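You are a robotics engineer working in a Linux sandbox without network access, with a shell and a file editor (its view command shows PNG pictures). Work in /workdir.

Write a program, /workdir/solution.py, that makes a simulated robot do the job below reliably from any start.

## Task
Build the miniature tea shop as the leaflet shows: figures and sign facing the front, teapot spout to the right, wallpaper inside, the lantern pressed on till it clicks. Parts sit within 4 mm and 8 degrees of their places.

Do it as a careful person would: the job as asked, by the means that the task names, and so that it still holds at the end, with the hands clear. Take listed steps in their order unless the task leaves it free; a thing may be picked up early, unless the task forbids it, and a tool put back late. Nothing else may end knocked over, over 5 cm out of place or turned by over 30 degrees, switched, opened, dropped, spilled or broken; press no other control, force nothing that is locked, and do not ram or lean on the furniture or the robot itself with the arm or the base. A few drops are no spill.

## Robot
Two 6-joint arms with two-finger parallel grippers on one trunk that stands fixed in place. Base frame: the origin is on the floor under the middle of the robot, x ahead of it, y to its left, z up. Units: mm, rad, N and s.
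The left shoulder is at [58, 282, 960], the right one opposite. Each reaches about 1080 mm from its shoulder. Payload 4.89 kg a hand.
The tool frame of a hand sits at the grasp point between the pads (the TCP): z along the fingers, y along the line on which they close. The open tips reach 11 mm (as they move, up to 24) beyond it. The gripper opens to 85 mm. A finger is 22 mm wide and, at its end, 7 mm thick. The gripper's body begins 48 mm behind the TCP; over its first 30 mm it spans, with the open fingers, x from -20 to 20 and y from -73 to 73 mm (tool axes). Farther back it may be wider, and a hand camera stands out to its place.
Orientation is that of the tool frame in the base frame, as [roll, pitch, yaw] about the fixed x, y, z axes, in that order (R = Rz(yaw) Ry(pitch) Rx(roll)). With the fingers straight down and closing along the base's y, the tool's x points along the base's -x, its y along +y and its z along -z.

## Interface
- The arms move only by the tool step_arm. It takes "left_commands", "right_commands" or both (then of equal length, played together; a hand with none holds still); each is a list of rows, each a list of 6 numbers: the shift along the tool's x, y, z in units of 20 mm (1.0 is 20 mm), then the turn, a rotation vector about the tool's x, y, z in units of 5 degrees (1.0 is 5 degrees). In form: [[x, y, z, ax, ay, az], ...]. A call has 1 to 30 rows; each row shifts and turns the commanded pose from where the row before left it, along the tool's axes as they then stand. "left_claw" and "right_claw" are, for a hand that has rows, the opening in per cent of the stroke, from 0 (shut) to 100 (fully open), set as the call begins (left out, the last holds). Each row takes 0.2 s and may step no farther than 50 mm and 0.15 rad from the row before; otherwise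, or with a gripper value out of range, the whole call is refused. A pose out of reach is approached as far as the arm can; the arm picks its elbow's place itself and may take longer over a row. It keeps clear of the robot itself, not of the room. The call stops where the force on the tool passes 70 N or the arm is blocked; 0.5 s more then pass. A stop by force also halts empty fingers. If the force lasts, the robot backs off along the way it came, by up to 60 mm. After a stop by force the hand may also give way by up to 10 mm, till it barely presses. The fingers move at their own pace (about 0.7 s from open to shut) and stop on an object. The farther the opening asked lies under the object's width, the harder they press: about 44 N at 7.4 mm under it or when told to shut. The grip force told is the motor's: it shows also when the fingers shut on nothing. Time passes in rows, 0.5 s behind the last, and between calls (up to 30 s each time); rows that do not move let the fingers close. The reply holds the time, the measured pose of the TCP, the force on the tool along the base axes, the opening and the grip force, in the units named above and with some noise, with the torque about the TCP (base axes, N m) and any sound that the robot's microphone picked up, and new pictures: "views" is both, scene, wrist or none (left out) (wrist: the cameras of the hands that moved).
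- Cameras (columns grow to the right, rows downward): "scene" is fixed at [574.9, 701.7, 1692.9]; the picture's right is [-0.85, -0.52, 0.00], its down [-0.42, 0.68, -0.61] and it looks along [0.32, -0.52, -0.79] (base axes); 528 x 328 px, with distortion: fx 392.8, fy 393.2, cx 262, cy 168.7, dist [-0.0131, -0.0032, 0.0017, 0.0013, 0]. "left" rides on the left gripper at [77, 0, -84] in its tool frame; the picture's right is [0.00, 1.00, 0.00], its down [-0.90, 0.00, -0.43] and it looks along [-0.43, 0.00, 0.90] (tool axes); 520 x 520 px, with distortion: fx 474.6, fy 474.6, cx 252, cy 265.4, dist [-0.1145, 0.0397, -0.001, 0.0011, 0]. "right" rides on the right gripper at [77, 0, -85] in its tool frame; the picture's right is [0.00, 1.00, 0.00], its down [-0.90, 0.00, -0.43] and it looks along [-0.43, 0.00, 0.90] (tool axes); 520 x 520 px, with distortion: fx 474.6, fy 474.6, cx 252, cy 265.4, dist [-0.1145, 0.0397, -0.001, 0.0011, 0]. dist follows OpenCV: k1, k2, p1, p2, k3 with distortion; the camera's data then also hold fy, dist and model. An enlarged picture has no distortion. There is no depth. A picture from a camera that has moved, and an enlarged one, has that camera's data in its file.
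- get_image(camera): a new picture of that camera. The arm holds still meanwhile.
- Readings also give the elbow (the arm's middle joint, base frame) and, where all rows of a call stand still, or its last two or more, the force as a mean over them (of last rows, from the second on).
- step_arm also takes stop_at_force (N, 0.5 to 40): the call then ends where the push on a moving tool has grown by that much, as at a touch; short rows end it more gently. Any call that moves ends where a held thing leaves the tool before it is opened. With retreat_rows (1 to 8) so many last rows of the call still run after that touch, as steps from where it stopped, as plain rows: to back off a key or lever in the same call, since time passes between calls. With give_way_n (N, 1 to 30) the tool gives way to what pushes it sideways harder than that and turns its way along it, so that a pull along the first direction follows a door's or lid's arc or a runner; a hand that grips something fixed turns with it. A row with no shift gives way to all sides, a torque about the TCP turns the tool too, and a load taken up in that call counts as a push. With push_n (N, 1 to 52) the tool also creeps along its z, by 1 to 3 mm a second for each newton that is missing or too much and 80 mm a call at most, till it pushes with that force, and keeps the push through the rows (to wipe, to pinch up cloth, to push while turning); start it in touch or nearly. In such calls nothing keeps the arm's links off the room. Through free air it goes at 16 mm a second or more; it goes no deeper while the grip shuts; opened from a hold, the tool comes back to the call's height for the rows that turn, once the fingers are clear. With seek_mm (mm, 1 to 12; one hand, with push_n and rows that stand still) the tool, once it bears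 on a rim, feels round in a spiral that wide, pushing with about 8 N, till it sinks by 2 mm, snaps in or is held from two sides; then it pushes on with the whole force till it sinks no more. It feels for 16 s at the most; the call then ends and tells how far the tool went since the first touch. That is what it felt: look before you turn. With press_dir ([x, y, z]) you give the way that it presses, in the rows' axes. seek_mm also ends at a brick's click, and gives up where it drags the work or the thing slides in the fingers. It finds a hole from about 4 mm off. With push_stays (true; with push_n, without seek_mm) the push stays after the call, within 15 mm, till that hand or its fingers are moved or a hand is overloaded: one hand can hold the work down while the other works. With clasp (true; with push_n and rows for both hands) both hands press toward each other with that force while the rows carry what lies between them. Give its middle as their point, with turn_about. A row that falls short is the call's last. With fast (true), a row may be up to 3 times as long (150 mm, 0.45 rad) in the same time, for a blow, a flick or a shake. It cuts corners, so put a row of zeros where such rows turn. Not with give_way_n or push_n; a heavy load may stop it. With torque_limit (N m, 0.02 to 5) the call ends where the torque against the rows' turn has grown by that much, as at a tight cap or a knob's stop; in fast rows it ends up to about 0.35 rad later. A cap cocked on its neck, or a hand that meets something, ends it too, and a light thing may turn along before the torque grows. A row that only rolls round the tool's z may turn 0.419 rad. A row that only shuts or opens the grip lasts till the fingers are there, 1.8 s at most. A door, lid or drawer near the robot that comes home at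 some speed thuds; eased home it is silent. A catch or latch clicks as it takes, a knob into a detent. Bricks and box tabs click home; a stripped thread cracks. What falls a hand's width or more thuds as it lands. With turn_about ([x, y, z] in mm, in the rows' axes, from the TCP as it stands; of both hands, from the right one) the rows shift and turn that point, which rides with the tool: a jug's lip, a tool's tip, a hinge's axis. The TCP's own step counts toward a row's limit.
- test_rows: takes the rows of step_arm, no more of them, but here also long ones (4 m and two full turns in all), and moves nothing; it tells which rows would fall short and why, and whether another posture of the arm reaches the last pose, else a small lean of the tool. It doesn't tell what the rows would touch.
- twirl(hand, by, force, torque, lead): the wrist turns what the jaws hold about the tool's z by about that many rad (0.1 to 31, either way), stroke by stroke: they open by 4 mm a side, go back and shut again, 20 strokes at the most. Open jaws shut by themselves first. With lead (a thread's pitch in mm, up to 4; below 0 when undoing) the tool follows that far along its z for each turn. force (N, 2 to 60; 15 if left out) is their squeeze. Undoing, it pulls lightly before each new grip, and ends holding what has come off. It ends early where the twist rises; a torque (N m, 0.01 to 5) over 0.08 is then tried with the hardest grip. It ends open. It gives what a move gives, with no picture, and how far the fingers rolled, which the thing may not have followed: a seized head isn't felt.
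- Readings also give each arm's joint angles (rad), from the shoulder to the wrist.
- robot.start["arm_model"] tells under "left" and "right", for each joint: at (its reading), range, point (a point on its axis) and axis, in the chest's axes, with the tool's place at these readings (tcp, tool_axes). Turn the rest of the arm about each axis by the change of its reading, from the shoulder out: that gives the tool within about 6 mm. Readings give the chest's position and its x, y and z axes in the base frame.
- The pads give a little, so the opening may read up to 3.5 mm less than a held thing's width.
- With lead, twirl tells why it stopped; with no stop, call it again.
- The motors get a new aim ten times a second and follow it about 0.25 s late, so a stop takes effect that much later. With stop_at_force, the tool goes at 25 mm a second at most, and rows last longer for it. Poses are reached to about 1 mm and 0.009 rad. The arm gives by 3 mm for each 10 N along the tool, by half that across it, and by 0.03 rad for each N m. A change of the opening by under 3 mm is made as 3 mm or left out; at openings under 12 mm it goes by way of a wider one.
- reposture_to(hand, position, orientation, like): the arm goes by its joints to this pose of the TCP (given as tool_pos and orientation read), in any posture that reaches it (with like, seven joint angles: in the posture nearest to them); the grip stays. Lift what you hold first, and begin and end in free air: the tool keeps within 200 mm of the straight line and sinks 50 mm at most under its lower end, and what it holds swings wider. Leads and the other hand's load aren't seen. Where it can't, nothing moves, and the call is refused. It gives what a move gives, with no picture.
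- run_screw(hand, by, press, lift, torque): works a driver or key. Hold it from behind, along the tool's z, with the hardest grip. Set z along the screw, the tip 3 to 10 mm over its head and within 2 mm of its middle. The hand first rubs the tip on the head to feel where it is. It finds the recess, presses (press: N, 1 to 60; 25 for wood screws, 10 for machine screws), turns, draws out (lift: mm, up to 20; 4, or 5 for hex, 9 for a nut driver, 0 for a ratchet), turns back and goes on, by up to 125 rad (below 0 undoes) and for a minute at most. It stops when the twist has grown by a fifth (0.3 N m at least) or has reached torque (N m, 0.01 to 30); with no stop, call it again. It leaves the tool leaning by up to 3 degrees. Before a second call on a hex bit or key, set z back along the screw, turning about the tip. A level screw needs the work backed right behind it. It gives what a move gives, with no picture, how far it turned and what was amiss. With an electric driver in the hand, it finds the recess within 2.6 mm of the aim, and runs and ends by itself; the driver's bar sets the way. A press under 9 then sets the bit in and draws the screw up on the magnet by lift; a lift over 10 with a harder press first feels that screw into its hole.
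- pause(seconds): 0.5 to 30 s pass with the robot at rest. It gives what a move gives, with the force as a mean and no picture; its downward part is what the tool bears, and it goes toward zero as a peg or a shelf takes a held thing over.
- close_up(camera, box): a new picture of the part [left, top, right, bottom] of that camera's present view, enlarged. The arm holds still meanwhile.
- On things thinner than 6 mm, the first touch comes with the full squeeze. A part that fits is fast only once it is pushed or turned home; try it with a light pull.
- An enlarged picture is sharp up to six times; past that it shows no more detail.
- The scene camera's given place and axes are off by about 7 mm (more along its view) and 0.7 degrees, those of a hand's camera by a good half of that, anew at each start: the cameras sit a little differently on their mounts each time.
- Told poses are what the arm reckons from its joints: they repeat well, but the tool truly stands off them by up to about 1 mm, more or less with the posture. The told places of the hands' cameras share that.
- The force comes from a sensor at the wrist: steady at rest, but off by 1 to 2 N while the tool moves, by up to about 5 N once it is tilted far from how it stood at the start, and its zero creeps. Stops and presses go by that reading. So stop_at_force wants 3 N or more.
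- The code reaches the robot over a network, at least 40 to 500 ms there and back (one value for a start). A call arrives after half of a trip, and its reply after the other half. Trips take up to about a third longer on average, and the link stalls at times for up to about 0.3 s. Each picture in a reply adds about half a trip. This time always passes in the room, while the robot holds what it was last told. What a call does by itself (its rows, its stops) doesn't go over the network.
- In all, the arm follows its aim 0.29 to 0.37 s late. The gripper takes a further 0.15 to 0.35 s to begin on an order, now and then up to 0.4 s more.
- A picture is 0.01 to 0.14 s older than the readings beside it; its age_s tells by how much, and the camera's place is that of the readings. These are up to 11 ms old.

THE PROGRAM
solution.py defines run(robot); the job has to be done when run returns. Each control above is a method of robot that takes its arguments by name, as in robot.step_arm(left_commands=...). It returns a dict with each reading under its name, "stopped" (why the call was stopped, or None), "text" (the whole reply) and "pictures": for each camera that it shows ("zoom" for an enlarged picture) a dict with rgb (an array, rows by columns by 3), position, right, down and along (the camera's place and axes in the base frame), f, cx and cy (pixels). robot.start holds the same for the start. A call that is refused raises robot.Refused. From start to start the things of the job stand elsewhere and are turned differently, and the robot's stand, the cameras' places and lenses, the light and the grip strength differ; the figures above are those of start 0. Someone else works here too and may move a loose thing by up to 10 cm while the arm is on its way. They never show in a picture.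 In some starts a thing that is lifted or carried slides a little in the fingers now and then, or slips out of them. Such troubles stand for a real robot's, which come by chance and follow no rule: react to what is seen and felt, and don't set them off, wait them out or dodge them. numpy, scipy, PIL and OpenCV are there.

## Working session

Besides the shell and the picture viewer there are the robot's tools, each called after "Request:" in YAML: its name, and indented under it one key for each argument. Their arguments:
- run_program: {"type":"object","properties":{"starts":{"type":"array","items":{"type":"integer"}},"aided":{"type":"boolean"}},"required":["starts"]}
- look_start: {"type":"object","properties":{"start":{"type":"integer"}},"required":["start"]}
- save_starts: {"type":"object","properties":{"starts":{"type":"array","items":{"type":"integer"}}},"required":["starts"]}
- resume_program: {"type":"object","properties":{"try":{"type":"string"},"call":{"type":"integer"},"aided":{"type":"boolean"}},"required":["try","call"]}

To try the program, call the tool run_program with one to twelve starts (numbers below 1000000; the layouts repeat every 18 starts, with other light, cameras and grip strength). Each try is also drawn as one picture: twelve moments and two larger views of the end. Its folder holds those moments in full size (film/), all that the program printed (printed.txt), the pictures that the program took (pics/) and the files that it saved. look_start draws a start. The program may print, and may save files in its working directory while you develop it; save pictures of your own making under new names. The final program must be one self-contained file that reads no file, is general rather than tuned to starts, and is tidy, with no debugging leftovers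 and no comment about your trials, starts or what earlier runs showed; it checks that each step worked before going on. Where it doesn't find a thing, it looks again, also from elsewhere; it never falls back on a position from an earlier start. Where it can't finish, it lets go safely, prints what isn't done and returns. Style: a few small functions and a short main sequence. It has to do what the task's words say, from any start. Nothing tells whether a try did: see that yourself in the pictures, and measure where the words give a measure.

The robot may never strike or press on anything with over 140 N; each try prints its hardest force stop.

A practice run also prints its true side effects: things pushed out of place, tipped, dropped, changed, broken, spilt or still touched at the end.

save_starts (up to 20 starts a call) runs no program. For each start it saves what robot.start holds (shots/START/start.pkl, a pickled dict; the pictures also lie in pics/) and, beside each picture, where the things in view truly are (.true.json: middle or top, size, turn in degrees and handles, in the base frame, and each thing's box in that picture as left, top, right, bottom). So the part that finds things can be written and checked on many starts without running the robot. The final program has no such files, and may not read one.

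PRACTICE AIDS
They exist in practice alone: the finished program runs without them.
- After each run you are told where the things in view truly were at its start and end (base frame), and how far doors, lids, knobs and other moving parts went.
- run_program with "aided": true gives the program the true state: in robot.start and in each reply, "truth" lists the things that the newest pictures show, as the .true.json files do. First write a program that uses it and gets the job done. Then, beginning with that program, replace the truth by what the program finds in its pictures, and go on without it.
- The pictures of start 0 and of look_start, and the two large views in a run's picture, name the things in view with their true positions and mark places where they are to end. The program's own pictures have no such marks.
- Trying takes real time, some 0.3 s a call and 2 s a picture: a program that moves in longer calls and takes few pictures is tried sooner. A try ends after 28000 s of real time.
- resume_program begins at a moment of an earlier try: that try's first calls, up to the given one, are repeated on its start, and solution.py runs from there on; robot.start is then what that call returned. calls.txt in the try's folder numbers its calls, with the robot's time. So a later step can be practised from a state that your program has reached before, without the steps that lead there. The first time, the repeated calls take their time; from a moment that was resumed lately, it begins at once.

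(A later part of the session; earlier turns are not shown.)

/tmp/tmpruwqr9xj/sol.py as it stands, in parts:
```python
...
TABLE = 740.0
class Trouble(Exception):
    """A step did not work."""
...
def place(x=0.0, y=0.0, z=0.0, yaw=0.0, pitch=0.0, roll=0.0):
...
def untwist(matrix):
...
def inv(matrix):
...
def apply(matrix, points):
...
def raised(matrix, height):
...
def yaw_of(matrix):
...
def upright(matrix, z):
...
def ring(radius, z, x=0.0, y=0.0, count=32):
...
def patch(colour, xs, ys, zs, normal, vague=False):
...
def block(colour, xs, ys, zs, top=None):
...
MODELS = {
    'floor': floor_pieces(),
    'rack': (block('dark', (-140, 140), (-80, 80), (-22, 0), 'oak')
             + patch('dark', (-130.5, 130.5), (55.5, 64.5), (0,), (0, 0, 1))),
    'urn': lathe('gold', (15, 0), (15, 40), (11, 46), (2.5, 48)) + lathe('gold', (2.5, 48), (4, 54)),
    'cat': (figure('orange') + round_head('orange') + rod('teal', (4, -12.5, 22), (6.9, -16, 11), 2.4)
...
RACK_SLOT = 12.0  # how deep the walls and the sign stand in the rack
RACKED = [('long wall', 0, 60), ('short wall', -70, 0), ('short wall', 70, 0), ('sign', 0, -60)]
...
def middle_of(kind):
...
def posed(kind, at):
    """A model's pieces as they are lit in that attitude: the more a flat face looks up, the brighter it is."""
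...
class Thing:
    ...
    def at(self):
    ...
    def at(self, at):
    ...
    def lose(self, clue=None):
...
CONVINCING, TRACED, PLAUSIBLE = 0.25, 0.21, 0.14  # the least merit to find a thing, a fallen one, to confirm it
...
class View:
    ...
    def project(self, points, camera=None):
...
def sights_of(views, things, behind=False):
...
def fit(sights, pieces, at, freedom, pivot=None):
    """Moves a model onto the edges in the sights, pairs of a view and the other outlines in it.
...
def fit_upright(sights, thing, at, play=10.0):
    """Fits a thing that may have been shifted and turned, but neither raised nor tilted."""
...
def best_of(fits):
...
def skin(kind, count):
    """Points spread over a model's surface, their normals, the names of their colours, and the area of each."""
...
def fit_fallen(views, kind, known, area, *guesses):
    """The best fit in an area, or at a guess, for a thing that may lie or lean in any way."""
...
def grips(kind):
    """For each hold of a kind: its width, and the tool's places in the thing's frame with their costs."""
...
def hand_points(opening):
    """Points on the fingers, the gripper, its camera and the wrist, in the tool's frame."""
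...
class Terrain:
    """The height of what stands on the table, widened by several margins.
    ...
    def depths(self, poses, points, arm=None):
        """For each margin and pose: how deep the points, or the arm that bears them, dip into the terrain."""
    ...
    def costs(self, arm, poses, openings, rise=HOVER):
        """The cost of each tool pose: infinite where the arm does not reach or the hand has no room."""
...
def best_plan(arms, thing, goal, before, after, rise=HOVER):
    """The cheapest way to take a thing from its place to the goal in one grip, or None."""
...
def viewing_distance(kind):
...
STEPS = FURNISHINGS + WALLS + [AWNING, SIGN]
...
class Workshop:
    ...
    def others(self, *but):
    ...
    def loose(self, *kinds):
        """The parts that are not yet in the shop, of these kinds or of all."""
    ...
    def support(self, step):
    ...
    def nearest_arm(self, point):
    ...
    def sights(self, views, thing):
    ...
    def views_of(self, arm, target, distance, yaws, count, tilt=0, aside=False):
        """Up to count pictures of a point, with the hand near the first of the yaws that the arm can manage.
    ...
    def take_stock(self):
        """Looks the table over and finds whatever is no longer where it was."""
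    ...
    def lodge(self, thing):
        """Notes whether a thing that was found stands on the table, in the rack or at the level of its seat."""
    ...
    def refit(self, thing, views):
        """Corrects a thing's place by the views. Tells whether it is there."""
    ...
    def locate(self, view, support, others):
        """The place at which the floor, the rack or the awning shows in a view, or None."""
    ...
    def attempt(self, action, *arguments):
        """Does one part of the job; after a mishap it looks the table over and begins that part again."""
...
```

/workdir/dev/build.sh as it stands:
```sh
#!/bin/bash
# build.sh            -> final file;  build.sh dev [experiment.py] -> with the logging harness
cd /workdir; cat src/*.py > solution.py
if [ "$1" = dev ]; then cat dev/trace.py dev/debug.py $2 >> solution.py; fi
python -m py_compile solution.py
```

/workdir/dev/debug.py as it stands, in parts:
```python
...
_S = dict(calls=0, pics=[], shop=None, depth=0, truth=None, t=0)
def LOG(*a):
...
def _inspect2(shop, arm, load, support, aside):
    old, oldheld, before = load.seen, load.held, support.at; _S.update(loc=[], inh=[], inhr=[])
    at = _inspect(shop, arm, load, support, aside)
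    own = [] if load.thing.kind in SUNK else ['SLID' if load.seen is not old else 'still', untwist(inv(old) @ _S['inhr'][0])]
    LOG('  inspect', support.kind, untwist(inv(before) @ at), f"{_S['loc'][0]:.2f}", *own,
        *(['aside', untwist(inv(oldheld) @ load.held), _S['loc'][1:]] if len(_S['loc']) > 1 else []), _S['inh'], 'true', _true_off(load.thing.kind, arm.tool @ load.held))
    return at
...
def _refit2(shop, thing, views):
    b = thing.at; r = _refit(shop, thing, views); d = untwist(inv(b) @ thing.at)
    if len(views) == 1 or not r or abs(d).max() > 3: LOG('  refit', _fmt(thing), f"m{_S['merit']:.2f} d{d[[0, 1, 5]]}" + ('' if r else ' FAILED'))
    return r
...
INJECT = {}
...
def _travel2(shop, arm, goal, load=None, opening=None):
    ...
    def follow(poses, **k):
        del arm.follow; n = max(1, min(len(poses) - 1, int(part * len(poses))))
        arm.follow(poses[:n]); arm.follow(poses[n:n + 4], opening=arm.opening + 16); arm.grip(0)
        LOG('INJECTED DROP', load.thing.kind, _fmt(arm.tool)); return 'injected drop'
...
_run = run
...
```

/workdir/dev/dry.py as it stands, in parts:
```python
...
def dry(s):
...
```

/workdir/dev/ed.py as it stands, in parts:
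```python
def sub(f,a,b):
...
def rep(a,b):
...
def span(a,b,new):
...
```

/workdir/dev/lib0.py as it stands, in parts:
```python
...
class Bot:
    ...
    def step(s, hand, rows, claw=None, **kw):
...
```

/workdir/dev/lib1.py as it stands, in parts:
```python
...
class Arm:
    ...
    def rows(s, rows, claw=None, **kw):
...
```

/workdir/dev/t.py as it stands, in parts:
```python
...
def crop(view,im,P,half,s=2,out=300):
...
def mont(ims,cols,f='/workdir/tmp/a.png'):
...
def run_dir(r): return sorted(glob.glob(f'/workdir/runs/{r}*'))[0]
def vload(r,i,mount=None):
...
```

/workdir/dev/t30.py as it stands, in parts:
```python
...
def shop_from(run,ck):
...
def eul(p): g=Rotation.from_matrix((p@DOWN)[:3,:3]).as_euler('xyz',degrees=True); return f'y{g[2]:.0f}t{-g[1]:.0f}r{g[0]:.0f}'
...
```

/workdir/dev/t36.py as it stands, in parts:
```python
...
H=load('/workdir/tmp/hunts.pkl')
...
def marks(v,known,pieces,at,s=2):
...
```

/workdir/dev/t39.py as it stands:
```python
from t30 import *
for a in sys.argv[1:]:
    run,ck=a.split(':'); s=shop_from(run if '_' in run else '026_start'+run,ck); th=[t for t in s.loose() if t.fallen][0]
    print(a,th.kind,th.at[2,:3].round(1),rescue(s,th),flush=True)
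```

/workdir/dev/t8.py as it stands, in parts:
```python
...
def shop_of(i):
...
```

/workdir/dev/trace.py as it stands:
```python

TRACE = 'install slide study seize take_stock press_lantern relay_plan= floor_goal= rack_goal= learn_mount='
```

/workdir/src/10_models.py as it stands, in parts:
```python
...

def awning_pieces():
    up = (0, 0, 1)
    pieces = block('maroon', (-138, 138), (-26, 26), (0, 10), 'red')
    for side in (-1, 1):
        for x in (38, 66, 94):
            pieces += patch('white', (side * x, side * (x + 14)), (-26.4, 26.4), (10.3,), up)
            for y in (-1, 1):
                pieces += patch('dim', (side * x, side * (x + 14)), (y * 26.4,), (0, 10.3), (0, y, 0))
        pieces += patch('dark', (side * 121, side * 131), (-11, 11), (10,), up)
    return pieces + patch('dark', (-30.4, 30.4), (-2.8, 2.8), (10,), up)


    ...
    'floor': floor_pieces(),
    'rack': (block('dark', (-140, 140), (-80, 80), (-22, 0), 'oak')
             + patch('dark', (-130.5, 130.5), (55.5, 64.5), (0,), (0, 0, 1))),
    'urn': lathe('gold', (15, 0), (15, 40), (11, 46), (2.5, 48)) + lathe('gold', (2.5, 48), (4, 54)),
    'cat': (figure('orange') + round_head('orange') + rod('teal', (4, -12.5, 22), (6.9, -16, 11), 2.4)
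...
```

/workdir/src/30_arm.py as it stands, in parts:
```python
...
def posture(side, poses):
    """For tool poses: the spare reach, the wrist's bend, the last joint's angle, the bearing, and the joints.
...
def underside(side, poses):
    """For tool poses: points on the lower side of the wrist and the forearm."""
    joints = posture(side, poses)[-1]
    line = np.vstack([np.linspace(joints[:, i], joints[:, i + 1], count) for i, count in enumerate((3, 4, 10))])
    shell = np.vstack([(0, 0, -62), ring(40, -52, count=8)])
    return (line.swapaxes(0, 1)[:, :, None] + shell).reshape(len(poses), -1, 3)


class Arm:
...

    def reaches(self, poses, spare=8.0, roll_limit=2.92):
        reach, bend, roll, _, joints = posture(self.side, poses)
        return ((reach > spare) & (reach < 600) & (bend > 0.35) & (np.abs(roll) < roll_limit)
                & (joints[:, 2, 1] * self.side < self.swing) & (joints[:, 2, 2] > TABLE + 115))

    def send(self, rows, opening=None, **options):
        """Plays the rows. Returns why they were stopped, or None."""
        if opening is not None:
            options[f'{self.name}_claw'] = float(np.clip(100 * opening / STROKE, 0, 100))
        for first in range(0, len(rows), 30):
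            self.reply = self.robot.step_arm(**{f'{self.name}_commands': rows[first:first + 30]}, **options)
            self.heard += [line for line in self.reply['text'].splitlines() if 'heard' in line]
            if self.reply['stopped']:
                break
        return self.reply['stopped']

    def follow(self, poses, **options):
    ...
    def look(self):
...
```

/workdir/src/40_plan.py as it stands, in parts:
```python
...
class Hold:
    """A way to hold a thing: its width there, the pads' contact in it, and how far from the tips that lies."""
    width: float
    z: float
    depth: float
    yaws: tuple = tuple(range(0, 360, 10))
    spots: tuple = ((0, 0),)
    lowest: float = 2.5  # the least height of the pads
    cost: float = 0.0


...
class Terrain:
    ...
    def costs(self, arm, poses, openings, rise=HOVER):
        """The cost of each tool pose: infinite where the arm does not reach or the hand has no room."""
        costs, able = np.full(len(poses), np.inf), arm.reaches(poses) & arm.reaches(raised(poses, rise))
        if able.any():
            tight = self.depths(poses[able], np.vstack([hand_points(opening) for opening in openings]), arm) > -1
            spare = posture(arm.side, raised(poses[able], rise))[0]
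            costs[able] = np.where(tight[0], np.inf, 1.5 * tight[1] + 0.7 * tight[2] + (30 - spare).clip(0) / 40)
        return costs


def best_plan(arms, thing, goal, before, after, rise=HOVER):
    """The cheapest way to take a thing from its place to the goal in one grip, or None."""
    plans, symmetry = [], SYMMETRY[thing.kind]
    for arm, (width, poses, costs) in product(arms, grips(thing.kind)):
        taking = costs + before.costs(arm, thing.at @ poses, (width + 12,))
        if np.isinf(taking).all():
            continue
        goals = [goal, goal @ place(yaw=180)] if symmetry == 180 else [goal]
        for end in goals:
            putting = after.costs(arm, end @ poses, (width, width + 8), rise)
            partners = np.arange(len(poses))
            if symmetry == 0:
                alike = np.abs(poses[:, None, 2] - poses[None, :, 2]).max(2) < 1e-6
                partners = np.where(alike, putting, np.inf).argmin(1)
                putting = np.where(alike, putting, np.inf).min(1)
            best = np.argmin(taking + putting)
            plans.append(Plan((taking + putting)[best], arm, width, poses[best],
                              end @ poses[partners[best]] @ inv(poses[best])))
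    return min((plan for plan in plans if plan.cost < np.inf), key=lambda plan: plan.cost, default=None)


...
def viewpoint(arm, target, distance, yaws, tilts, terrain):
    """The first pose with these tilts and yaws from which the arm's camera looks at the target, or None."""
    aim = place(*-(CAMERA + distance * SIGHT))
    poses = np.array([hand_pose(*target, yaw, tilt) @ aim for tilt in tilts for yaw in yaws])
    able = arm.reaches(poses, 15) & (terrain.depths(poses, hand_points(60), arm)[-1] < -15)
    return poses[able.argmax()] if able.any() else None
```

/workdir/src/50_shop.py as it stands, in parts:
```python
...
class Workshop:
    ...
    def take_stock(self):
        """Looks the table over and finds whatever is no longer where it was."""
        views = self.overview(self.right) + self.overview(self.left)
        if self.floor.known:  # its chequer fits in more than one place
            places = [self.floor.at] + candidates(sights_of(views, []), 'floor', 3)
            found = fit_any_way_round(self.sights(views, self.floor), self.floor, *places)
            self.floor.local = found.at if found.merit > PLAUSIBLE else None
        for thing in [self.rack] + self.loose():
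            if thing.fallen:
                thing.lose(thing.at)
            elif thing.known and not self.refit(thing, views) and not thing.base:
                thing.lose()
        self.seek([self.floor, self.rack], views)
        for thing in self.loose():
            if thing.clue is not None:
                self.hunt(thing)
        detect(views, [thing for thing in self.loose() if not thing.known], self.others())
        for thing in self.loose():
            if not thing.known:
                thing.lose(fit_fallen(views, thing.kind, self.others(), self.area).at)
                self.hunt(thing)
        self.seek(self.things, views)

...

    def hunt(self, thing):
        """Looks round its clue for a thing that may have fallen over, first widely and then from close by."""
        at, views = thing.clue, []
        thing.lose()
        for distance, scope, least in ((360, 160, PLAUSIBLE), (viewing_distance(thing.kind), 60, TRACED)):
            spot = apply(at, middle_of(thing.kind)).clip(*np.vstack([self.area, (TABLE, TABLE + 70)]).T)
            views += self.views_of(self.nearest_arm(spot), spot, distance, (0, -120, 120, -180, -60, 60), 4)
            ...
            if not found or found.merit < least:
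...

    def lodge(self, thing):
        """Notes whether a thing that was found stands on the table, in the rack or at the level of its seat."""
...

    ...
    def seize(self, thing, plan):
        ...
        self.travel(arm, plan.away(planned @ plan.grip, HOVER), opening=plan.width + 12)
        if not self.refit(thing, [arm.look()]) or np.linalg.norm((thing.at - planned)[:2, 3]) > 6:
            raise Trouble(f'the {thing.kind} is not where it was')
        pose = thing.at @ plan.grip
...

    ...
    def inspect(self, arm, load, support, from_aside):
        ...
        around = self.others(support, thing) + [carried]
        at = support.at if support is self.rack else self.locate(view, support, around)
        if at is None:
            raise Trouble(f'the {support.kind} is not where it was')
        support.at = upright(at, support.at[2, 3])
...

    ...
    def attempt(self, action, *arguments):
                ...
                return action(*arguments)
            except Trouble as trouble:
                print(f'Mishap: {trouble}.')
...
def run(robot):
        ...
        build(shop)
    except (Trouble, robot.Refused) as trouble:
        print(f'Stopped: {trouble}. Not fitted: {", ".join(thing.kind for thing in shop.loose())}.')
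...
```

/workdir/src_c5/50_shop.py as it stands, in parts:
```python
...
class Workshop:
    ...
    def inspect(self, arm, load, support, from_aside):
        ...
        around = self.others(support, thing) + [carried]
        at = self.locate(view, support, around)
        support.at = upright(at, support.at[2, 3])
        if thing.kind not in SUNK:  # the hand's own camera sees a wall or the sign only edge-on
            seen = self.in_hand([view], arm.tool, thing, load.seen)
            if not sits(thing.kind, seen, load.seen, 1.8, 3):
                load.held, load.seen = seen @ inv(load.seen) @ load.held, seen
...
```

```bash
cd /workdir && sed -n '/INJECTED DROP short/,/^\[89[4-9]|/p' runs/026_start103/log.txt | grep -v "pic v\|checkpoint" | cut -c1-200 | tr -s ' ' | head -48; sed -n '/INJECTED DROP short/,/^\[76[0-9]|/p' runs/026_start106/log.txt | grep -v "checkpoint\|overview\|views_of" | cut -c1-200 | tr -s ' ' | head -20
```

```text
[727|1836] INJECTED DROP short wall (784.6,218.8,1015.5,-168.6)
[731|1841] !! TROUBLE the left hand was stopped on its way (injected drop)
[732|1846] take_stock
[747|1887] way floor m0.41 [ 0.2 0.2 -0.1] 6
[747|1887] hunt short wall [784.3 218.9 968. ]
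[755|1914] fallen? short wall m0.30 n412 [770.7 251.2 762.3] up [-0.1 9.7 2.5] lean 76 true None 4 4s
[764|1942] fallen? short wall m0.27 n929 [770.8 251.4 762.1] up [-0.3 9.7 2.5] lean 76 true None 8 8s
[764|1942] hunted short wall(744.9,311.9,745.1,22.7) None fallen
[764|1942] install short wall
[764|1942] rescue NONE
[764|1942] rescue shove left (759.8,165.0,798.9,-37.3) y143t-0r0 [ 3.2 24.8]
[765|1958] ~ left {'left_claw': 0.0} pos [759.4, 165.1, 828.6] F [0.0, -0.8, -0.2] T [0.11, 0.03, 0.02] open 0.0 
[768|1965] hunt short wall [774. 276.2 762.1]
[777|1990] fallen? short wall m0.28 n466 [772. 260.1 760.5] up [0. 9.7 2.2] lean 77 true None 4 4s
[786|2018] fallen? short wall m0.28 n1042 [772.5 260.1 760.6] up [-0.3 9.7 2.3] lean 77 true None 8 6s
[786|2018] hunted short wall(744.6,320.2,745.2,24.5) None fallen
[786|2018] rescue NONE
[786|2018] !! TROUBLE there is no way to get at the short wall
[788|2033] take_stock
[803|2074] way floor m0.50 [-0.1 0.1 0. ] 6
[803|2074] hunt short wall [772.5 260.1 760.6]
[811|2100] fallen? short wall m0.29 n470 [772.5 260. 760.5] up [-0.4 9.7 2.3] lean 77 true None 4 5s
[820|2128] fallen? short wall m0.28 n1001 [772.7 259.9 760.6] up [-0.4 9.7 2.3] lean 77 true None 8 5s
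[820|2128] hunted short wall(744.7,320.0,745.3,24.4) None fallen
[820|2128] install short wall
[820|2128] rescue NONE
[820|2128] rescue shove left (837.5,258.7,787.7,-95.6) y84t-12r0 [-24.9 2.4]
[821|2146] ~ left {'left_claw': 0.0} pos [836.2, 260.8, 817.4] F [0.2, 0.2, 0.1] T [-0.04, 0.05, 0.04] open 0.0 
[824|2152] hunt short wall [747.8 262.3 760.6]
[833|2176] fallen? short wall m0.30 n497 [762.5 262.2 759.5] up [-0.1 9.7 2.3] lean 77 true None 4 5s
[842|2204] fallen? short wall m0.28 n1038 [762.7 261.9 759.6] up [-0.2 9.7 2.2] lean 77 true None 8 5s
[842|2204] hunted short wall(741.3,324.6,744.4,18.6) None fallen
[842|2204] rescue left w68 c4.2 y-72t-17r-1>y16t60r0 (893.2,513.8,750.0,105.7) up [0. 0. 1.] R
[842|2204] seize short wall(741.3,324.6,744.4,18.6) Plan(4.2 left w68 yaw-90 tilt60 x0 ->(893.2,513.8,750.0,105.7))
[845|2220] refit short wall(741.4,324.5,744.4,18.7) m0.32 d[ 0.1 -0. 0. ]
[851|2229] ~ left {'left_claw': 0.0} pos [762.9, 261.4, 776.6] F [0.1, 1.2, 1.7] T [-0.09, 0.15, 0.07] open 68.0 
[865|2264] inspect rack [ 0. -0. 0. 0. 0. 0.] 0.88 aside [ 0.1 -2.4 0.5 -1.5 -0.1 -0.1] [0.87] [0.53, 0.45] true [ 0.4 -0. -0.8 -0.7 0. ]
[870|2271] ~ left {'stop_at_force': 6} pos [876.9, 509.7, 835.0] F [1.7, 0.4, 3.5] T [-0.11, 0.44, 0.14] open 68.0 stopped in row 6 (left hand): touch
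[871|2279] ~ left {'push_n': 10, 'seek_mm': 4} pos [880.1, 510.8, 822.4] F [1.8, -1.2, 2.8] T [0.03, 0.36, 0.18] open 68.0 the left tool went since the first touch: [3.5, 1.0, -12.5] | stopped in r
[871|2279] lowered short wall True [ 0.8 -5.8 0.9 -1.8 0.1 0.5]
[875|2286] hunt short wall [893.2 513.8 818. ]
[884|2309] fallen? short wall m0.34 n678 [897.6 515.9 818.6] up [ 0. 0.7 10. ] lean 4 true [-0.2 0.2 -0.5 0.3 4. ] 4 8s
[893|2340] fallen? short wall m0.34 n1729 [897.7 515.9 818.4] up [-0. 0.7 10. ] lean 4 true [-0.4 0.2 -0.3 0.3 4. ] 8 7s
[893|2340] hunted short wall(893.4,514.7,750.6,105.7) rack 
[893|2340] placed short wall true-meant [3.8 2.2 0. 0.3 4. ]
[893|2340] seize short wall(893.4,514.7,750.6,105.7) Plan(0.0 left w8 yaw0 tilt0 x-0 ->(803.2,223.5,748.0,11.5))
[692|1680] INJECTED DROP short wall (797.2,328.7,1014.2,153.9)
[696|1685] !! TROUBLE the left hand was stopped on its way (injected drop)
[697|1689] take_stock
[713|1731] way floor m0.45 [-0.1 -0.1 0. ] 6
[713|1731] refit short wall(890.5,298.0,750.0,-86.8) m0.15 d[-0.4 4.7 -0.2]
[713|1731] refit sign(821.7,363.9,750.0,-86.8) m0.12 d[ 0. -0. -0.] FAILED
[713|1731] hunt short wall [797.5 328.7 966.7]
[721|1756] fallen? short wall m0.28 n425 [841.4 267.2 780.6] up [ 0.2 9.4 -3.3] lean 109 true None 4 3s
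[730|1784] fallen? short wall m0.29 n1004 [841.2 267. 780.4] up [ 0.2 9.5 -3.2] lean 109 true None 8 5s
[730|1784] hunted short wall(833.8,330.9,802.4,6.3) None fallen
[730|1784] install short wall
[730|1784] rescue left w68 c1.2 y96t4r-1>y-0t-15r0 (728.0,-75.0,744.0,-90.0) up [0. 1. 0.] 
[730|1784] seize short wall(833.8,330.9,802.4,6.3) Plan(1.2 left w68 yaw-90 tilt-75 x0 ->(728.0,-75.0,744.0,-90.0))
[732|1796] pic v185 left seize
[732|1796] refit short wall(833.8,330.9,802.4,6.3) m0.10 d[ 0. 0. -0.] FAILED
[732|1796] !! TROUBLE the short wall is not where it was
[734|1803] take_stock
[749|1844] way floor m0.47 [-0.1 0. 0. ] 6
[749|1844] refit short wall(897.0,297.7,750.0,-85.0) m0.19 d[0.8 6.4 1.8]
[749|1844] refit sign(821.7,364.0,750.0,-86.7) m0.12 d[0. 0. 0.] FAILED
```

```bash
cd /workdir/dev && cat > q.py <<'EOF'
from t36 import *
run='026_start106'; vs=[vload(run,k) for k in range(171,177)]; print([v.d['by'][0] for v in vs]); T=vs[0].things
rack=[t for t in T if t.kind=='rack'][0]; w=[t for t in T if t.kind=='short wall'][0]
print(rack.at[:3,3],yaw_of(rack.at),[(t.at[:3,3],yaw_of(t.at)) for t in vload(run,177).things if t.kind=='rack'],[(t.at[:3,3],yaw_of(t.at)) for k in range(171,186) for t in vload(run,k).truth if t.kind=='rack'][:1])
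ims=[crop(v,marks(v,[t for t in T if t is not w],w.pieces,w.at),w.middle,150,out=330) for v in vs]
v=vload(run,185); th=[t for t in v.things if t.kind=='short wall' and t.fallen][0]; o=[t for t in v.things if t is not th]
ims.append(crop(v,marks(v,o,th.pieces,th.at),th.middle,100,out=330)); print(fit_upright(sights_of([v],o),th,th.at,4).merit)
mont(ims,4)
EOF
python q.py
```

```text
['overview', 'overview', 'overview', 'overview', 'overview', 'overview']
[882.09 367.98 762.  ] -86.68937174822463 [(array([881.98, 367.7 , 762.  ]), np.float64(-86.7888994039204))] []
0.10642570281124498
```

View /workdir/tmp/a.png

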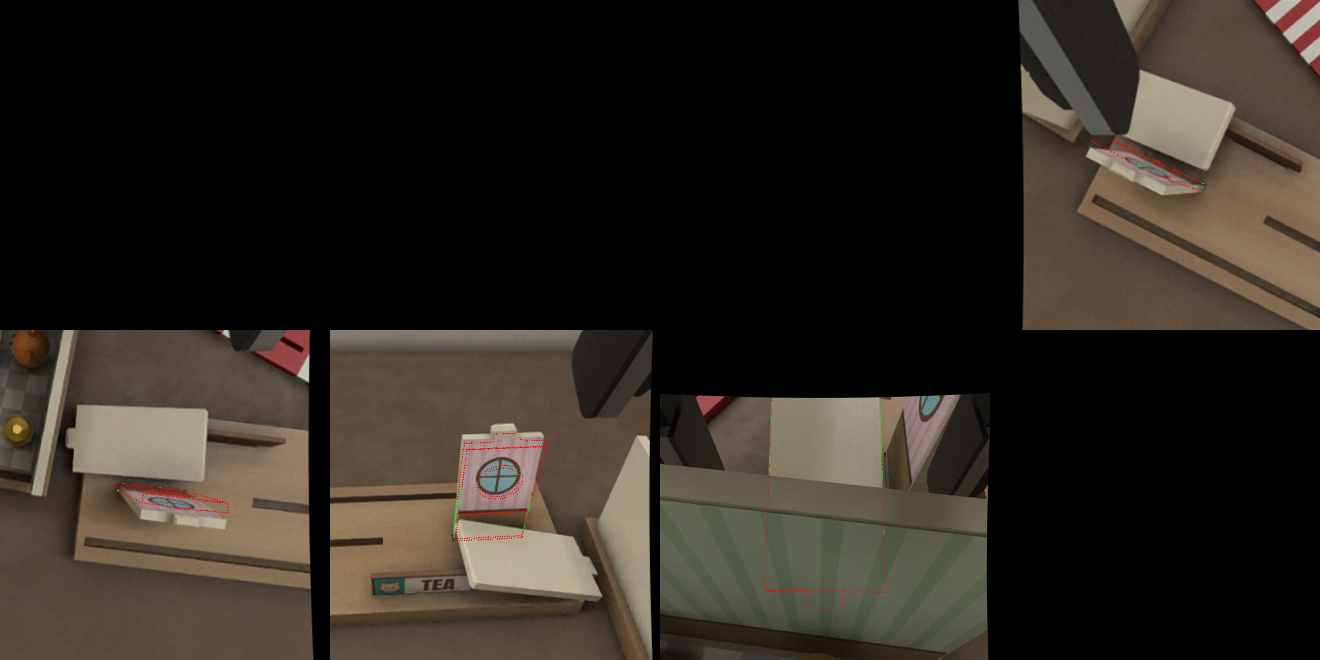

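```bash
cd /workdir/dev && cat > q.py <<'EOF'
from t36 import *
ims=[]
for i,j in ((45,1),(12,1),(41,1)):
    h=H[i]; v=vload(h['run'],h['ids'][j]); rack=[t for t in v.things if t.kind=='rack'][0]
    at,sh,_=fit(sights_of([v],[t for t in v.things if t is not rack]),rack.pieces,rack.at,(3,3,1,.15,.15,1)); print(untwist(inv(rack.at)@at),sh)
    X,Y=np.meshgrid(np.arange(-150,150,.25),np.arange(90,-90,-.25))
    im=np.clip(cv2.remap(v.rgb,v.project(apply(at,np.stack([X,Y,0*X],-1)))[0].astype(np.float32),None,cv2.INTER_CUBIC),0,255).astype(np.uint8)[...,::-1].copy()
    g=im[...,2].astype(float); n,lab,st,_=cv2.connectedComponentsWithStats((g<0.62*np.median(g[60:-60,60:-60])).astype(np.uint8))
    for x,y,w,hh,a in st[1:]:
        if 1500<a<60000 and hh<60: print('  x',x/4-150,(x+w)/4-150,'y',90-(y+hh)/4,90-y/4)
    ims.append(cv2.resize(im,None,fx=.4,fy=.4))
mont(ims,3)
EOF
python q.py
```

```text
[-0.64  4.61  0.26  0.02 -0.05  1.88] 0.547887323943662
  x 19.25 123.0 y 80.75 88.25
  x 3.0 76.5 y 55.0 65.25
  x -105.25 -34.75 y -4.5 4.25
[-0.21 -0.66  0.76  0.04  0.05  0.01] 1.0
  x 34.5 105.5 y -4.75 4.25
  x -31.25 -14.25 y -63.25 -56.75
[ 0.02 -0.19 -0.56 -0.01  0.01 -0.01] 0.9941176470588236
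```

View /workdir/tmp/a.png

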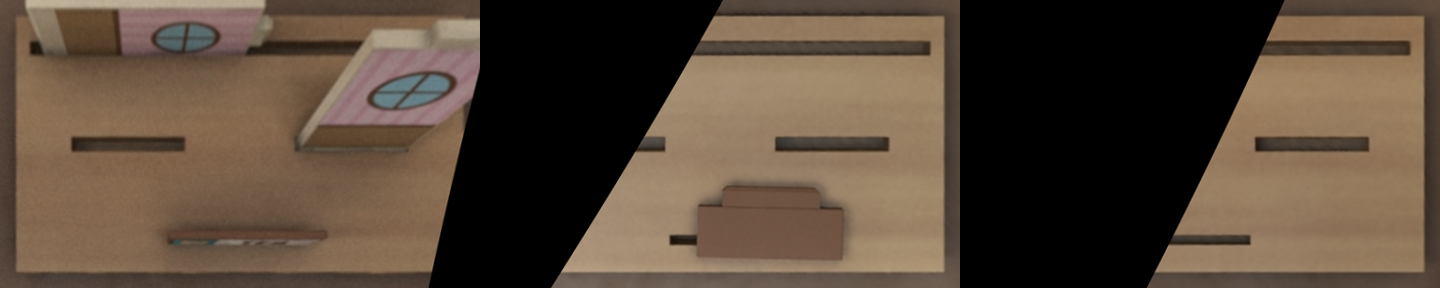

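```bash
cd /workdir/dev && cat > /tmp/e.py <<'EOF'
from ed import *
rep('''    'rack': (block('dark', (-140, 140), (-80, 80), (-22, 0), 'oak')
             + patch('dark', (-130.5, 130.5), (55.5, 64.5), (0,), (0, 0, 1))),
''','''    'rack': rack_pieces(),
''')
rep('''def awning_pieces():''','''def rack_pieces():
    pieces = block('dark', (-140, 140), (-80, 80), (-22, 0), 'oak')
    for x, y, length, width in ((0, 60, 131, 4.5), (-70, 0, 35.2, 4.5), (70, 0, 35.2, 4.5), (0, -60, 31.2, 3)):
        pieces += patch('dark', (x - length, x + length), (y - width, y + width), (0,), (0, 0, 1))
    return pieces


def awning_pieces():''')
rep('''        at = support.at if support is self.rack else self.locate(view, support, around)
        if at is None:
''','''        at = self.locate(view, support, around)
        if at is None and support is self.rack:  # the load may hide its few edges
            at = support.at
        if at is None:
''')
rep('''        if not self.refit(thing, [arm.look()]) or np.linalg.norm((thing.at - planned)[:2, 3]) > 6:
''','''        there = self.refit(thing, [arm.look()]) or thing.fallen  # which may lie hidden from here
        if not there or np.linalg.norm((thing.at - planned)[:2, 3]) > 6:
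''')
rep('''            elif thing.known and not self.refit(thing, views) and not thing.base:
                thing.lose()
''','''            elif thing.known and thing.base is self.rack:  # a knock leaves it leaning in its slot
                leans = [thing.at] + [upright(thing.at, thing.at[2, 3]) @ place(roll=roll) for roll in (-6, 0, 6)]
                thing.at = best_of(fit_upright(self.sights(views, thing), thing, at, 0.1) for at in leans).at
            elif thing.known and not thing.base and not self.refit(thing, views):
                thing.lose()
''')
span("    def hunt(self, thing):","    def lodge(self, thing):",'''    def homes(self, kind):
        """The places in the shop and in the rack that are made for a kind of thing."""
        seats = [(self.support(step), step.seat) for step in STEPS if step.kind == kind]
        seats += [(self.rack, place(x, y, -RACK_SLOT)) for racked, x, y in RACKED if racked == kind]
        return [base.at @ seat for base, seat in seats if base.known]

    def hunt(self, thing):
        """Looks round its clue for a thing that may have fallen over, first widely and then from close by."""
        at, views = thing.clue, []
        thing.lose()
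        for distance, scope, top, least in ((360, 160, 70, PLAUSIBLE), (viewing_distance(thing.kind), 60, 170, TRACED)):
            spot = apply(at, middle_of(thing.kind)).clip(*np.vstack([self.area, (TABLE, TABLE + top)]).T)
            views += self.views_of(self.nearest_arm(spot), spot, distance, (0, -120, 120, -180, -60, 60), 4)
            area = np.add.outer(spot[:2], (-scope, scope)).clip(self.area[:, :1], self.area[:, 1:])
            found = views and fit_fallen(views, thing.kind, self.others(), area, at, *self.homes(thing.kind))
            if not found or found.merit < least:
                return
            at = found.at
        thing.at = at
        self.lodge(thing)

''')
EOF
PYTHONPATH=. python /tmp/e.py; cat > q.py <<'EOF'
from t36 import *
import re
PL=[p for p in MODELS['floor'] if p.colour!='grey']
for run in ('026_start96','026_start103'):
    L=open(run_dir(run)+'/log.txt').read().split('\n'); a,b,c,d=[],[],[],[]
    for i,l in enumerate(L):
        m=re.search(r'pic v(\d+) \w+ inspect',l)
        if not m or 'inspect floor' not in next(x for x in L[i+1:] if ' inspect ' in x or 'end;' in x): continue
        v=vload(run,int(m[1])); fl=v.things[0]; S=sights_of([v],v.things[1:])
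        r=[]
        for dx,dy in ((0,0),(19.67,20.5),(-19.67,20.5),(39.3,0),(0,-41),(19.67,-20.5)):
            at,sh,n=fit(S,fl.pieces,fl.at@place(dx,dy),(3,3,1,.15,.15,1)); _,s2,n2=fit(S,PL,at,(0,)*6); r.append((sh,s2,n2))
        r=np.array(r); a.append(r[0,0]); b.append(r[1:,0].max()); c.append(r[0,1]); d.append(r[1:,1].max())
    for x in (a,b,c,d): print((np.array(x)*100).round().astype(int))
h=H[24]; vs=[vload(h['run'],k) for k in h['ids']]; s=shop_from(h['run'],'h778'); f=fit_fallen(vs,'sign',vs[0].things,np.add.outer(h['clue'][:2],(-160,160)),*s.homes('sign')); print(f.merit,f.count,untwist(inv(s.homes('sign')[0])@f.at))
EOF
python q.py
```

```text
[86 92 84 68 87 92 72 69 83 88 71 69 88 80 96 54 56 86 28]
[69 74 69 60 75 68 43 35 64 68 57 60 66 67 60 54 57 48 24]
[77 78 76 83 80 86 85 84 75 75 61 61 76 71 96  9 32 71 20]
[48 40 46 63 64 42 32 31 39 26 42 52 45 57 29 14 30 22 12]
[83 91 56 68 89 93 76 78 83 60 80 75 89 79 98 55 57 77 81 40]
[46 72 48 56 78 70 45 46 63 58 71 69 62 71 60 63 61 59 52 34]
[94 77 64 80 85 88 68 84 77 57 74 68 80 63 99  9 21 52 65 27]
[47 37 34 53 67 45 30 32 40 42 56 58 36 54 29 21 20 32 25 18]
0.27014218009478674 684 [ 0.69 -0.05 -1.07  0.1  -0.1   0.55]
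```

```bash
cd /workdir/dev && cat > /tmp/e.py <<'EOF'
from ed import *
rep('''            self.reply = self.robot.step_arm(**{f'{self.name}_commands': rows[first:first + 30]}, **options)
''','''            try:
                self.reply = self.robot.step_arm(**{f'{self.name}_commands': rows[first:first + 30]}, **options)
            except self.robot.Refused as refusal:
                self.aim = self.tool
                raise Trouble(f'a move of the {self.name} hand was refused ({refusal})') from refusal
''')
rep("    except (Trouble, robot.Refused) as trouble:","    except Trouble as trouble:")
sub(D,"        arm.follow(poses[:n]); arm.follow(poses[n:n + 4]","        s = arm.follow(poses[:n])\n        if s: return s\n        arm.follow(poses[n:n + 4]")
sub(D,"""f"{_S['loc'][0]:.2f}", *own""","""f"{(_S['loc'] or [0])[0]:.2f}", *own""")
sub(D,"    if len(views) == 1 or not r or","    if len(views) == 1 or not r or thing.kind == 'rack' or")
EOF
PYTHONPATH=. python /tmp/e.py
(python dry.py 0 9 > /tmp/o1 & python dry.py 9 18 > /tmp/o2; wait; cat /tmp/o1 /tmp/o2)
```

```text
0 F908,104,-88 r:cat r:stoo r:awni floor[-150   45]0 r:coun rack[-50   0]0 loL-12 shL0 shL0 rack[50  0]0 awL0 siL0 25s
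1 F864,-40,-87 r:urn r:bush floor[-110    0]0 rack[-90  15]0 loL-20 shL0 shL-20 rack[ 90 -15]0 awL0 siL0 22s
2 F820,47,-30 floor[-30  45]28 r:coun rack[-50   0]0 loL0 shL0 shL-20 rack[50  0]0 awL0 siL0 20s
3 F897,149,-91 r:stoo floor[-60 -15]0 r:dres rack[-60   0]0 loL-20 shL0 shL-12 rack[60  0]0 awL0 siL-12 21s
4 F890,60,-87 r:urn r:tabl floor[-130   45]0 r:coun !!!! there is no way to move the cake 11s
5 F919,31,-90 r:coun r:cake r:tabl floor[-180   15]0 r:dres rack[-30   0]0 loL-12 shL0 shL-12 rack[30  0]0 awL0 siL0 28s
6 F856,49,-156 r:plan floor[-60  15]-14 r:coun rack[-110   90]0 loL0 shL-28 shL0 rack[110 -90]0 awL0 siL0 23s
7 F907,91,-88 r:urn r:plan r:bush floor[-160  -15]0 loL0 shL0 shL-12 awL0 siL0 23s
8 F883,47,-88 r:lamp floor[-140   30]0 rack[-60   0]0 loL0 shL0 shL-12 rack[60  0]0 awL0 siL0 22s
9 F889,-6,-91 r:urn r:tabl r:bush floor[-130   15]0 r:awni rack[-70   0]0 loL-12 shL0 shL-12 rack[70  0]0 awL0 siL0 25s
10 F794,64,-177 r:awni rack[-90   0]0 loL0 shL-35 shL0 rack[90  0]0 awL0 siL0 19s
11 F915,126,-91 r:stoo floor[-120  -30]0 loL-12 shL0 shL-12 awL0 siL0 22s
12 F903,55,-175 r:urn r:stoo floor[-110    0]14 loL-12 shL-20 shL0 awL0 siL0 23s
13 F857,111,-85 floor[-70 -30]0 loL-12 shL0 shL-12 awL0 siL0 20s
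14 F818,94,96 floor[-40 -30]0 rack[-50 -15]0 loL0 shL0 shL0 rack[50 15]0 awL0 siL0 19s
15 F876,155,-89 r:cat r:plan floor[-70 -75]0 loL-20 shL0 shL-20 awL0 siL0 21s
16 F858,55,-29 floor[-90  45]28 r:coun rack[-20   0]0 loL0 shL0 shL-12 rack[20  0]0 awL0 siL0 22s
17 F827,21,-12 r:bush floor[-70  45]14 coR-20c4.1 rack[-40   0]0 loL-12 shL0 shL-12 rack[40  0]0 awL0 siL0 21s
```

```bash
cd /workdir/dev && cat > q.py <<'EOF'
from dry import *
from t30 import eul
s=t8.shop_of(4); print(dry(s)); th=s.loose('cake')[0]; print(th.at[:2,3],s.rack.at[:2,3],yaw_of(s.rack.at))
T=Terrain(s.others()); u=sol.underside; sol.underside=lambda side,p: u(side,p)+(0,0,500)
w,poses,c=grips('cake')[0]
P=np.vstack([apply(t.at,skin(t.kind,6000)[0]) for t in s.others() if 'wall' in t.kind])
for a in s.arms:
    cc=c+T.costs(a,th.at@poses,(w+12,)); out=[]
    for i in np.nonzero(cc<99)[0]:
        J=posture(a.side,(th.at@poses[i])[None])[-1][0]; d=[np.linalg.norm(np.linspace(J[k],J[k+1],30)[:,None]-P,axis=2).min() for k in range(3)]
        out.append((round(min(d)),int(np.argmin(d)),eul(th.at@poses[i]),round(float(cc[i]),1)))
    print(a.name,len(out),sorted(out)[::-1][:12])
EOF
python q.py; grep "seize cake" ../runs/021_start76/log.txt
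```

```text
F890,60,-87 r:urn r:tabl floor[-130   45]0 r:coun !!!! there is no way to move the cake
[1034.   42.] [920.1  413.45] -101.0
right 0 []
left 7 [(124, 1, 'y-6t42r-0', 2.3), (101, 1, 'y-16t42r-0', 2.2), (80, 1, 'y-26t42r0', 2.1), (60, 1, 'y144t-42r0', 1.9), (60, 1, 'y-36t42r0', 2.2), (45, 1, 'y134t-42r0', 2.1), (45, 1, 'y-46t42r0', 2.4)]
[257|717]  seize cake(1033.9,41.8,740.0,0.0) Plan(1.8 left w26 yaw150 tilt-42 x-6 ->(728.7,82.2,793.0,122.7))
```

```bash
cd /workdir/dev && cat > /tmp/e.py <<'EOF'
from ed import *
rep("    shell = np.vstack([(0, 0, -62), ring(40, -52, count=8)])\n","    shell = np.vstack([(0, 0, -60)] + [ring(radius, z, count=10) for radius, z in ((18, -57), (34, -48), (46, -32))])\n")
rep("enumerate((3, 4, 10))","enumerate((4, 5, 12))")
EOF
PYTHONPATH=. python /tmp/e.py; cat > q.py <<'EOF'
from dry import *
from t30 import eul
s=t8.shop_of(4); print(dry(s)); s=t8.shop_of(4); th=s.loose('cake')[0]
T=Terrain(s.others()); w,poses,c=grips('cake')[0]; a=s.left
for i in np.nonzero(a.reaches(th.at@poses))[0]:
    p=(th.at@poses[i])[None]; print(eul(p[0]),posture(1,p)[0].round(),posture(1,raised(p,60))[0].round(),T.depths(p,hand_points(w+12))[0].round(),T.depths(p,hand_points(w+12),a)[0].round(),posture(1,p)[-1][0,2].round())
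EOF
python q.py
```

```text
F890,60,-87 r:urn r:tabl floor[-130   45]0 r:coun !!!! there is no way to move the cake
y-46t42r0 [11.] [14.] [9.] [34.] [855. 308. 890.]
y-36t42r0 [19.] [22.] [9.] [9.] [843. 286. 885.]
y-26t42r0 [22.] [26.] [-0.] [-0.] [835. 262. 882.]
y-16t42r-0 [21.] [25.] [9.] [9.] [831. 236. 881.]
y-6t42r-0 [15.] [19.] [9.] [9.] [830. 209. 881.]
y134t-42r0 [11.] [14.] [-3.] [34.] [855. 308. 890.]
y144t-42r0 [19.] [22.] [-3.] [-3.] [843. 286. 885.]
```

```bash
cd /workdir/dev && cat > /tmp/e.py <<'EOF'
from ed import *
rep("    yaws: tuple = tuple(range(0, 360, 10))","    yaws: tuple = tuple(range(0, 360, 5))")
span('''        costs, able = np.full(len(poses), np.inf), arm.reaches(poses) &''','''def best_plan(''','''        costs = np.full(len(poses), np.inf)
        able = arm.reaches(poses, 6, 2.99) & arm.reaches(raised(poses, rise), 6, 2.99)
        if able.any():
            tight = self.depths(poses[able], np.vstack([hand_points(opening) for opening in openings]), arm) > -1
            spare, _, roll, _, _ = posture(arm.side, raised(poses[able], rise))
            strain = (30 - spare).clip(0) / 40 + 15 * (np.abs(roll) - 2.9).clip(0)
            costs[able] = np.where(tight[0], np.inf, 1.5 * tight[1] + 0.7 * tight[2] + strain)
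        return costs


''')
rep("    def reaches(self, poses, spare=8.0, roll_limit=2.92):","    def reaches(self, poses, spare, roll_limit):")
rep("arm.reaches(poses, 15) &","arm.reaches(poses, 15, 2.92) &")
EOF
PYTHONPATH=. python /tmp/e.py; grep -n "reaches(" ../src/*.py | cut -c1-150; (python dry.py 3 6 > /tmp/o1;  python dry.py 18 30 >> /tmp/o1) & python dry.py 30 45 > /tmp/o2; wait; cat /tmp/o1 /tmp/o2 | awk '/!!!!/ || $1<6 {print} !/!!!!/ {n++} END {print n " ok"}'
```

```text
../src/30_arm.py:66:    def reaches(self, poses, spare, roll_limit):
../src/40_plan.py:180:        able = arm.reaches(poses, 6, 2.99) & arm.reaches(raised(poses, rise), 6, 2.99)
../src/40_plan.py:214:        able = [arm.reaches(raised(at @ poses, rise), 18, 2.8) for at in places for rise in (0, HOVER)]
../src/40_plan.py:227:    able = arm.reaches(poses, 15, 2.92) & (terrain.depths(poses, hand_points(60), arm)[-1] < -15)
3 F897,149,-91 r:stoo floor[-60 -15]0 r:dres rack[-60   0]0 loL-20 shL0 shL-12 rack[60  0]0 awL0 siL-12 30s
4 F890,60,-87 r:urn r:tabl floor[-130   45]0 r:coun rack[-40   0]0 loL0 shL0 shL-12 rack[40  0]0 awL0 siL0 32s
5 F919,31,-90 r:coun r:cake r:tabl floor[-180   15]0 r:dres rack[-30   0]0 loL-12 shL0 shL-12 rack[30  0]0 awL0 siL0 36s
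30 ok
```

```bash
cd /workdir && cat > dev/e6.py <<'EOF'
def experiment(robot):
    r = np.random.default_rng(int(abs(robot.start['left_tool_pos'][0]) * 10))
    leaf = ['urn', 'cat', 'dresser', 'teapot', 'table', 'frog', 'bush']
    INJECT[str(r.choice(leaf))] = [r.uniform(0.2, 0.97)]
    INJECT['short wall' if r.random() < 0.75 else 'long wall'] = [r.uniform(0.2, 0.97)]
    if r.random() < 0.6: INJECT['sign'] = [r.uniform(0.2, 0.97)]
    LOG('INJECTED plan', INJECT); attempt = Workshop.attempt; globals()['TRIES'] = 4
    def tolerant(shop, action, *a):
        try: attempt(shop, action, *a)
        except Trouble as e:
            if not (a and isinstance(a[0], Step) and a[0].kind in leaf): raise
            LOG('TROUBLE GAVE UP', e)
            for t in shop.loose(a[0].kind): shop.things.remove(t)
    Workshop.attempt = tolerant
    _run(robot)
EOF
bash dev/build.sh dev dev/e6.py
```

```text
(no output)
```

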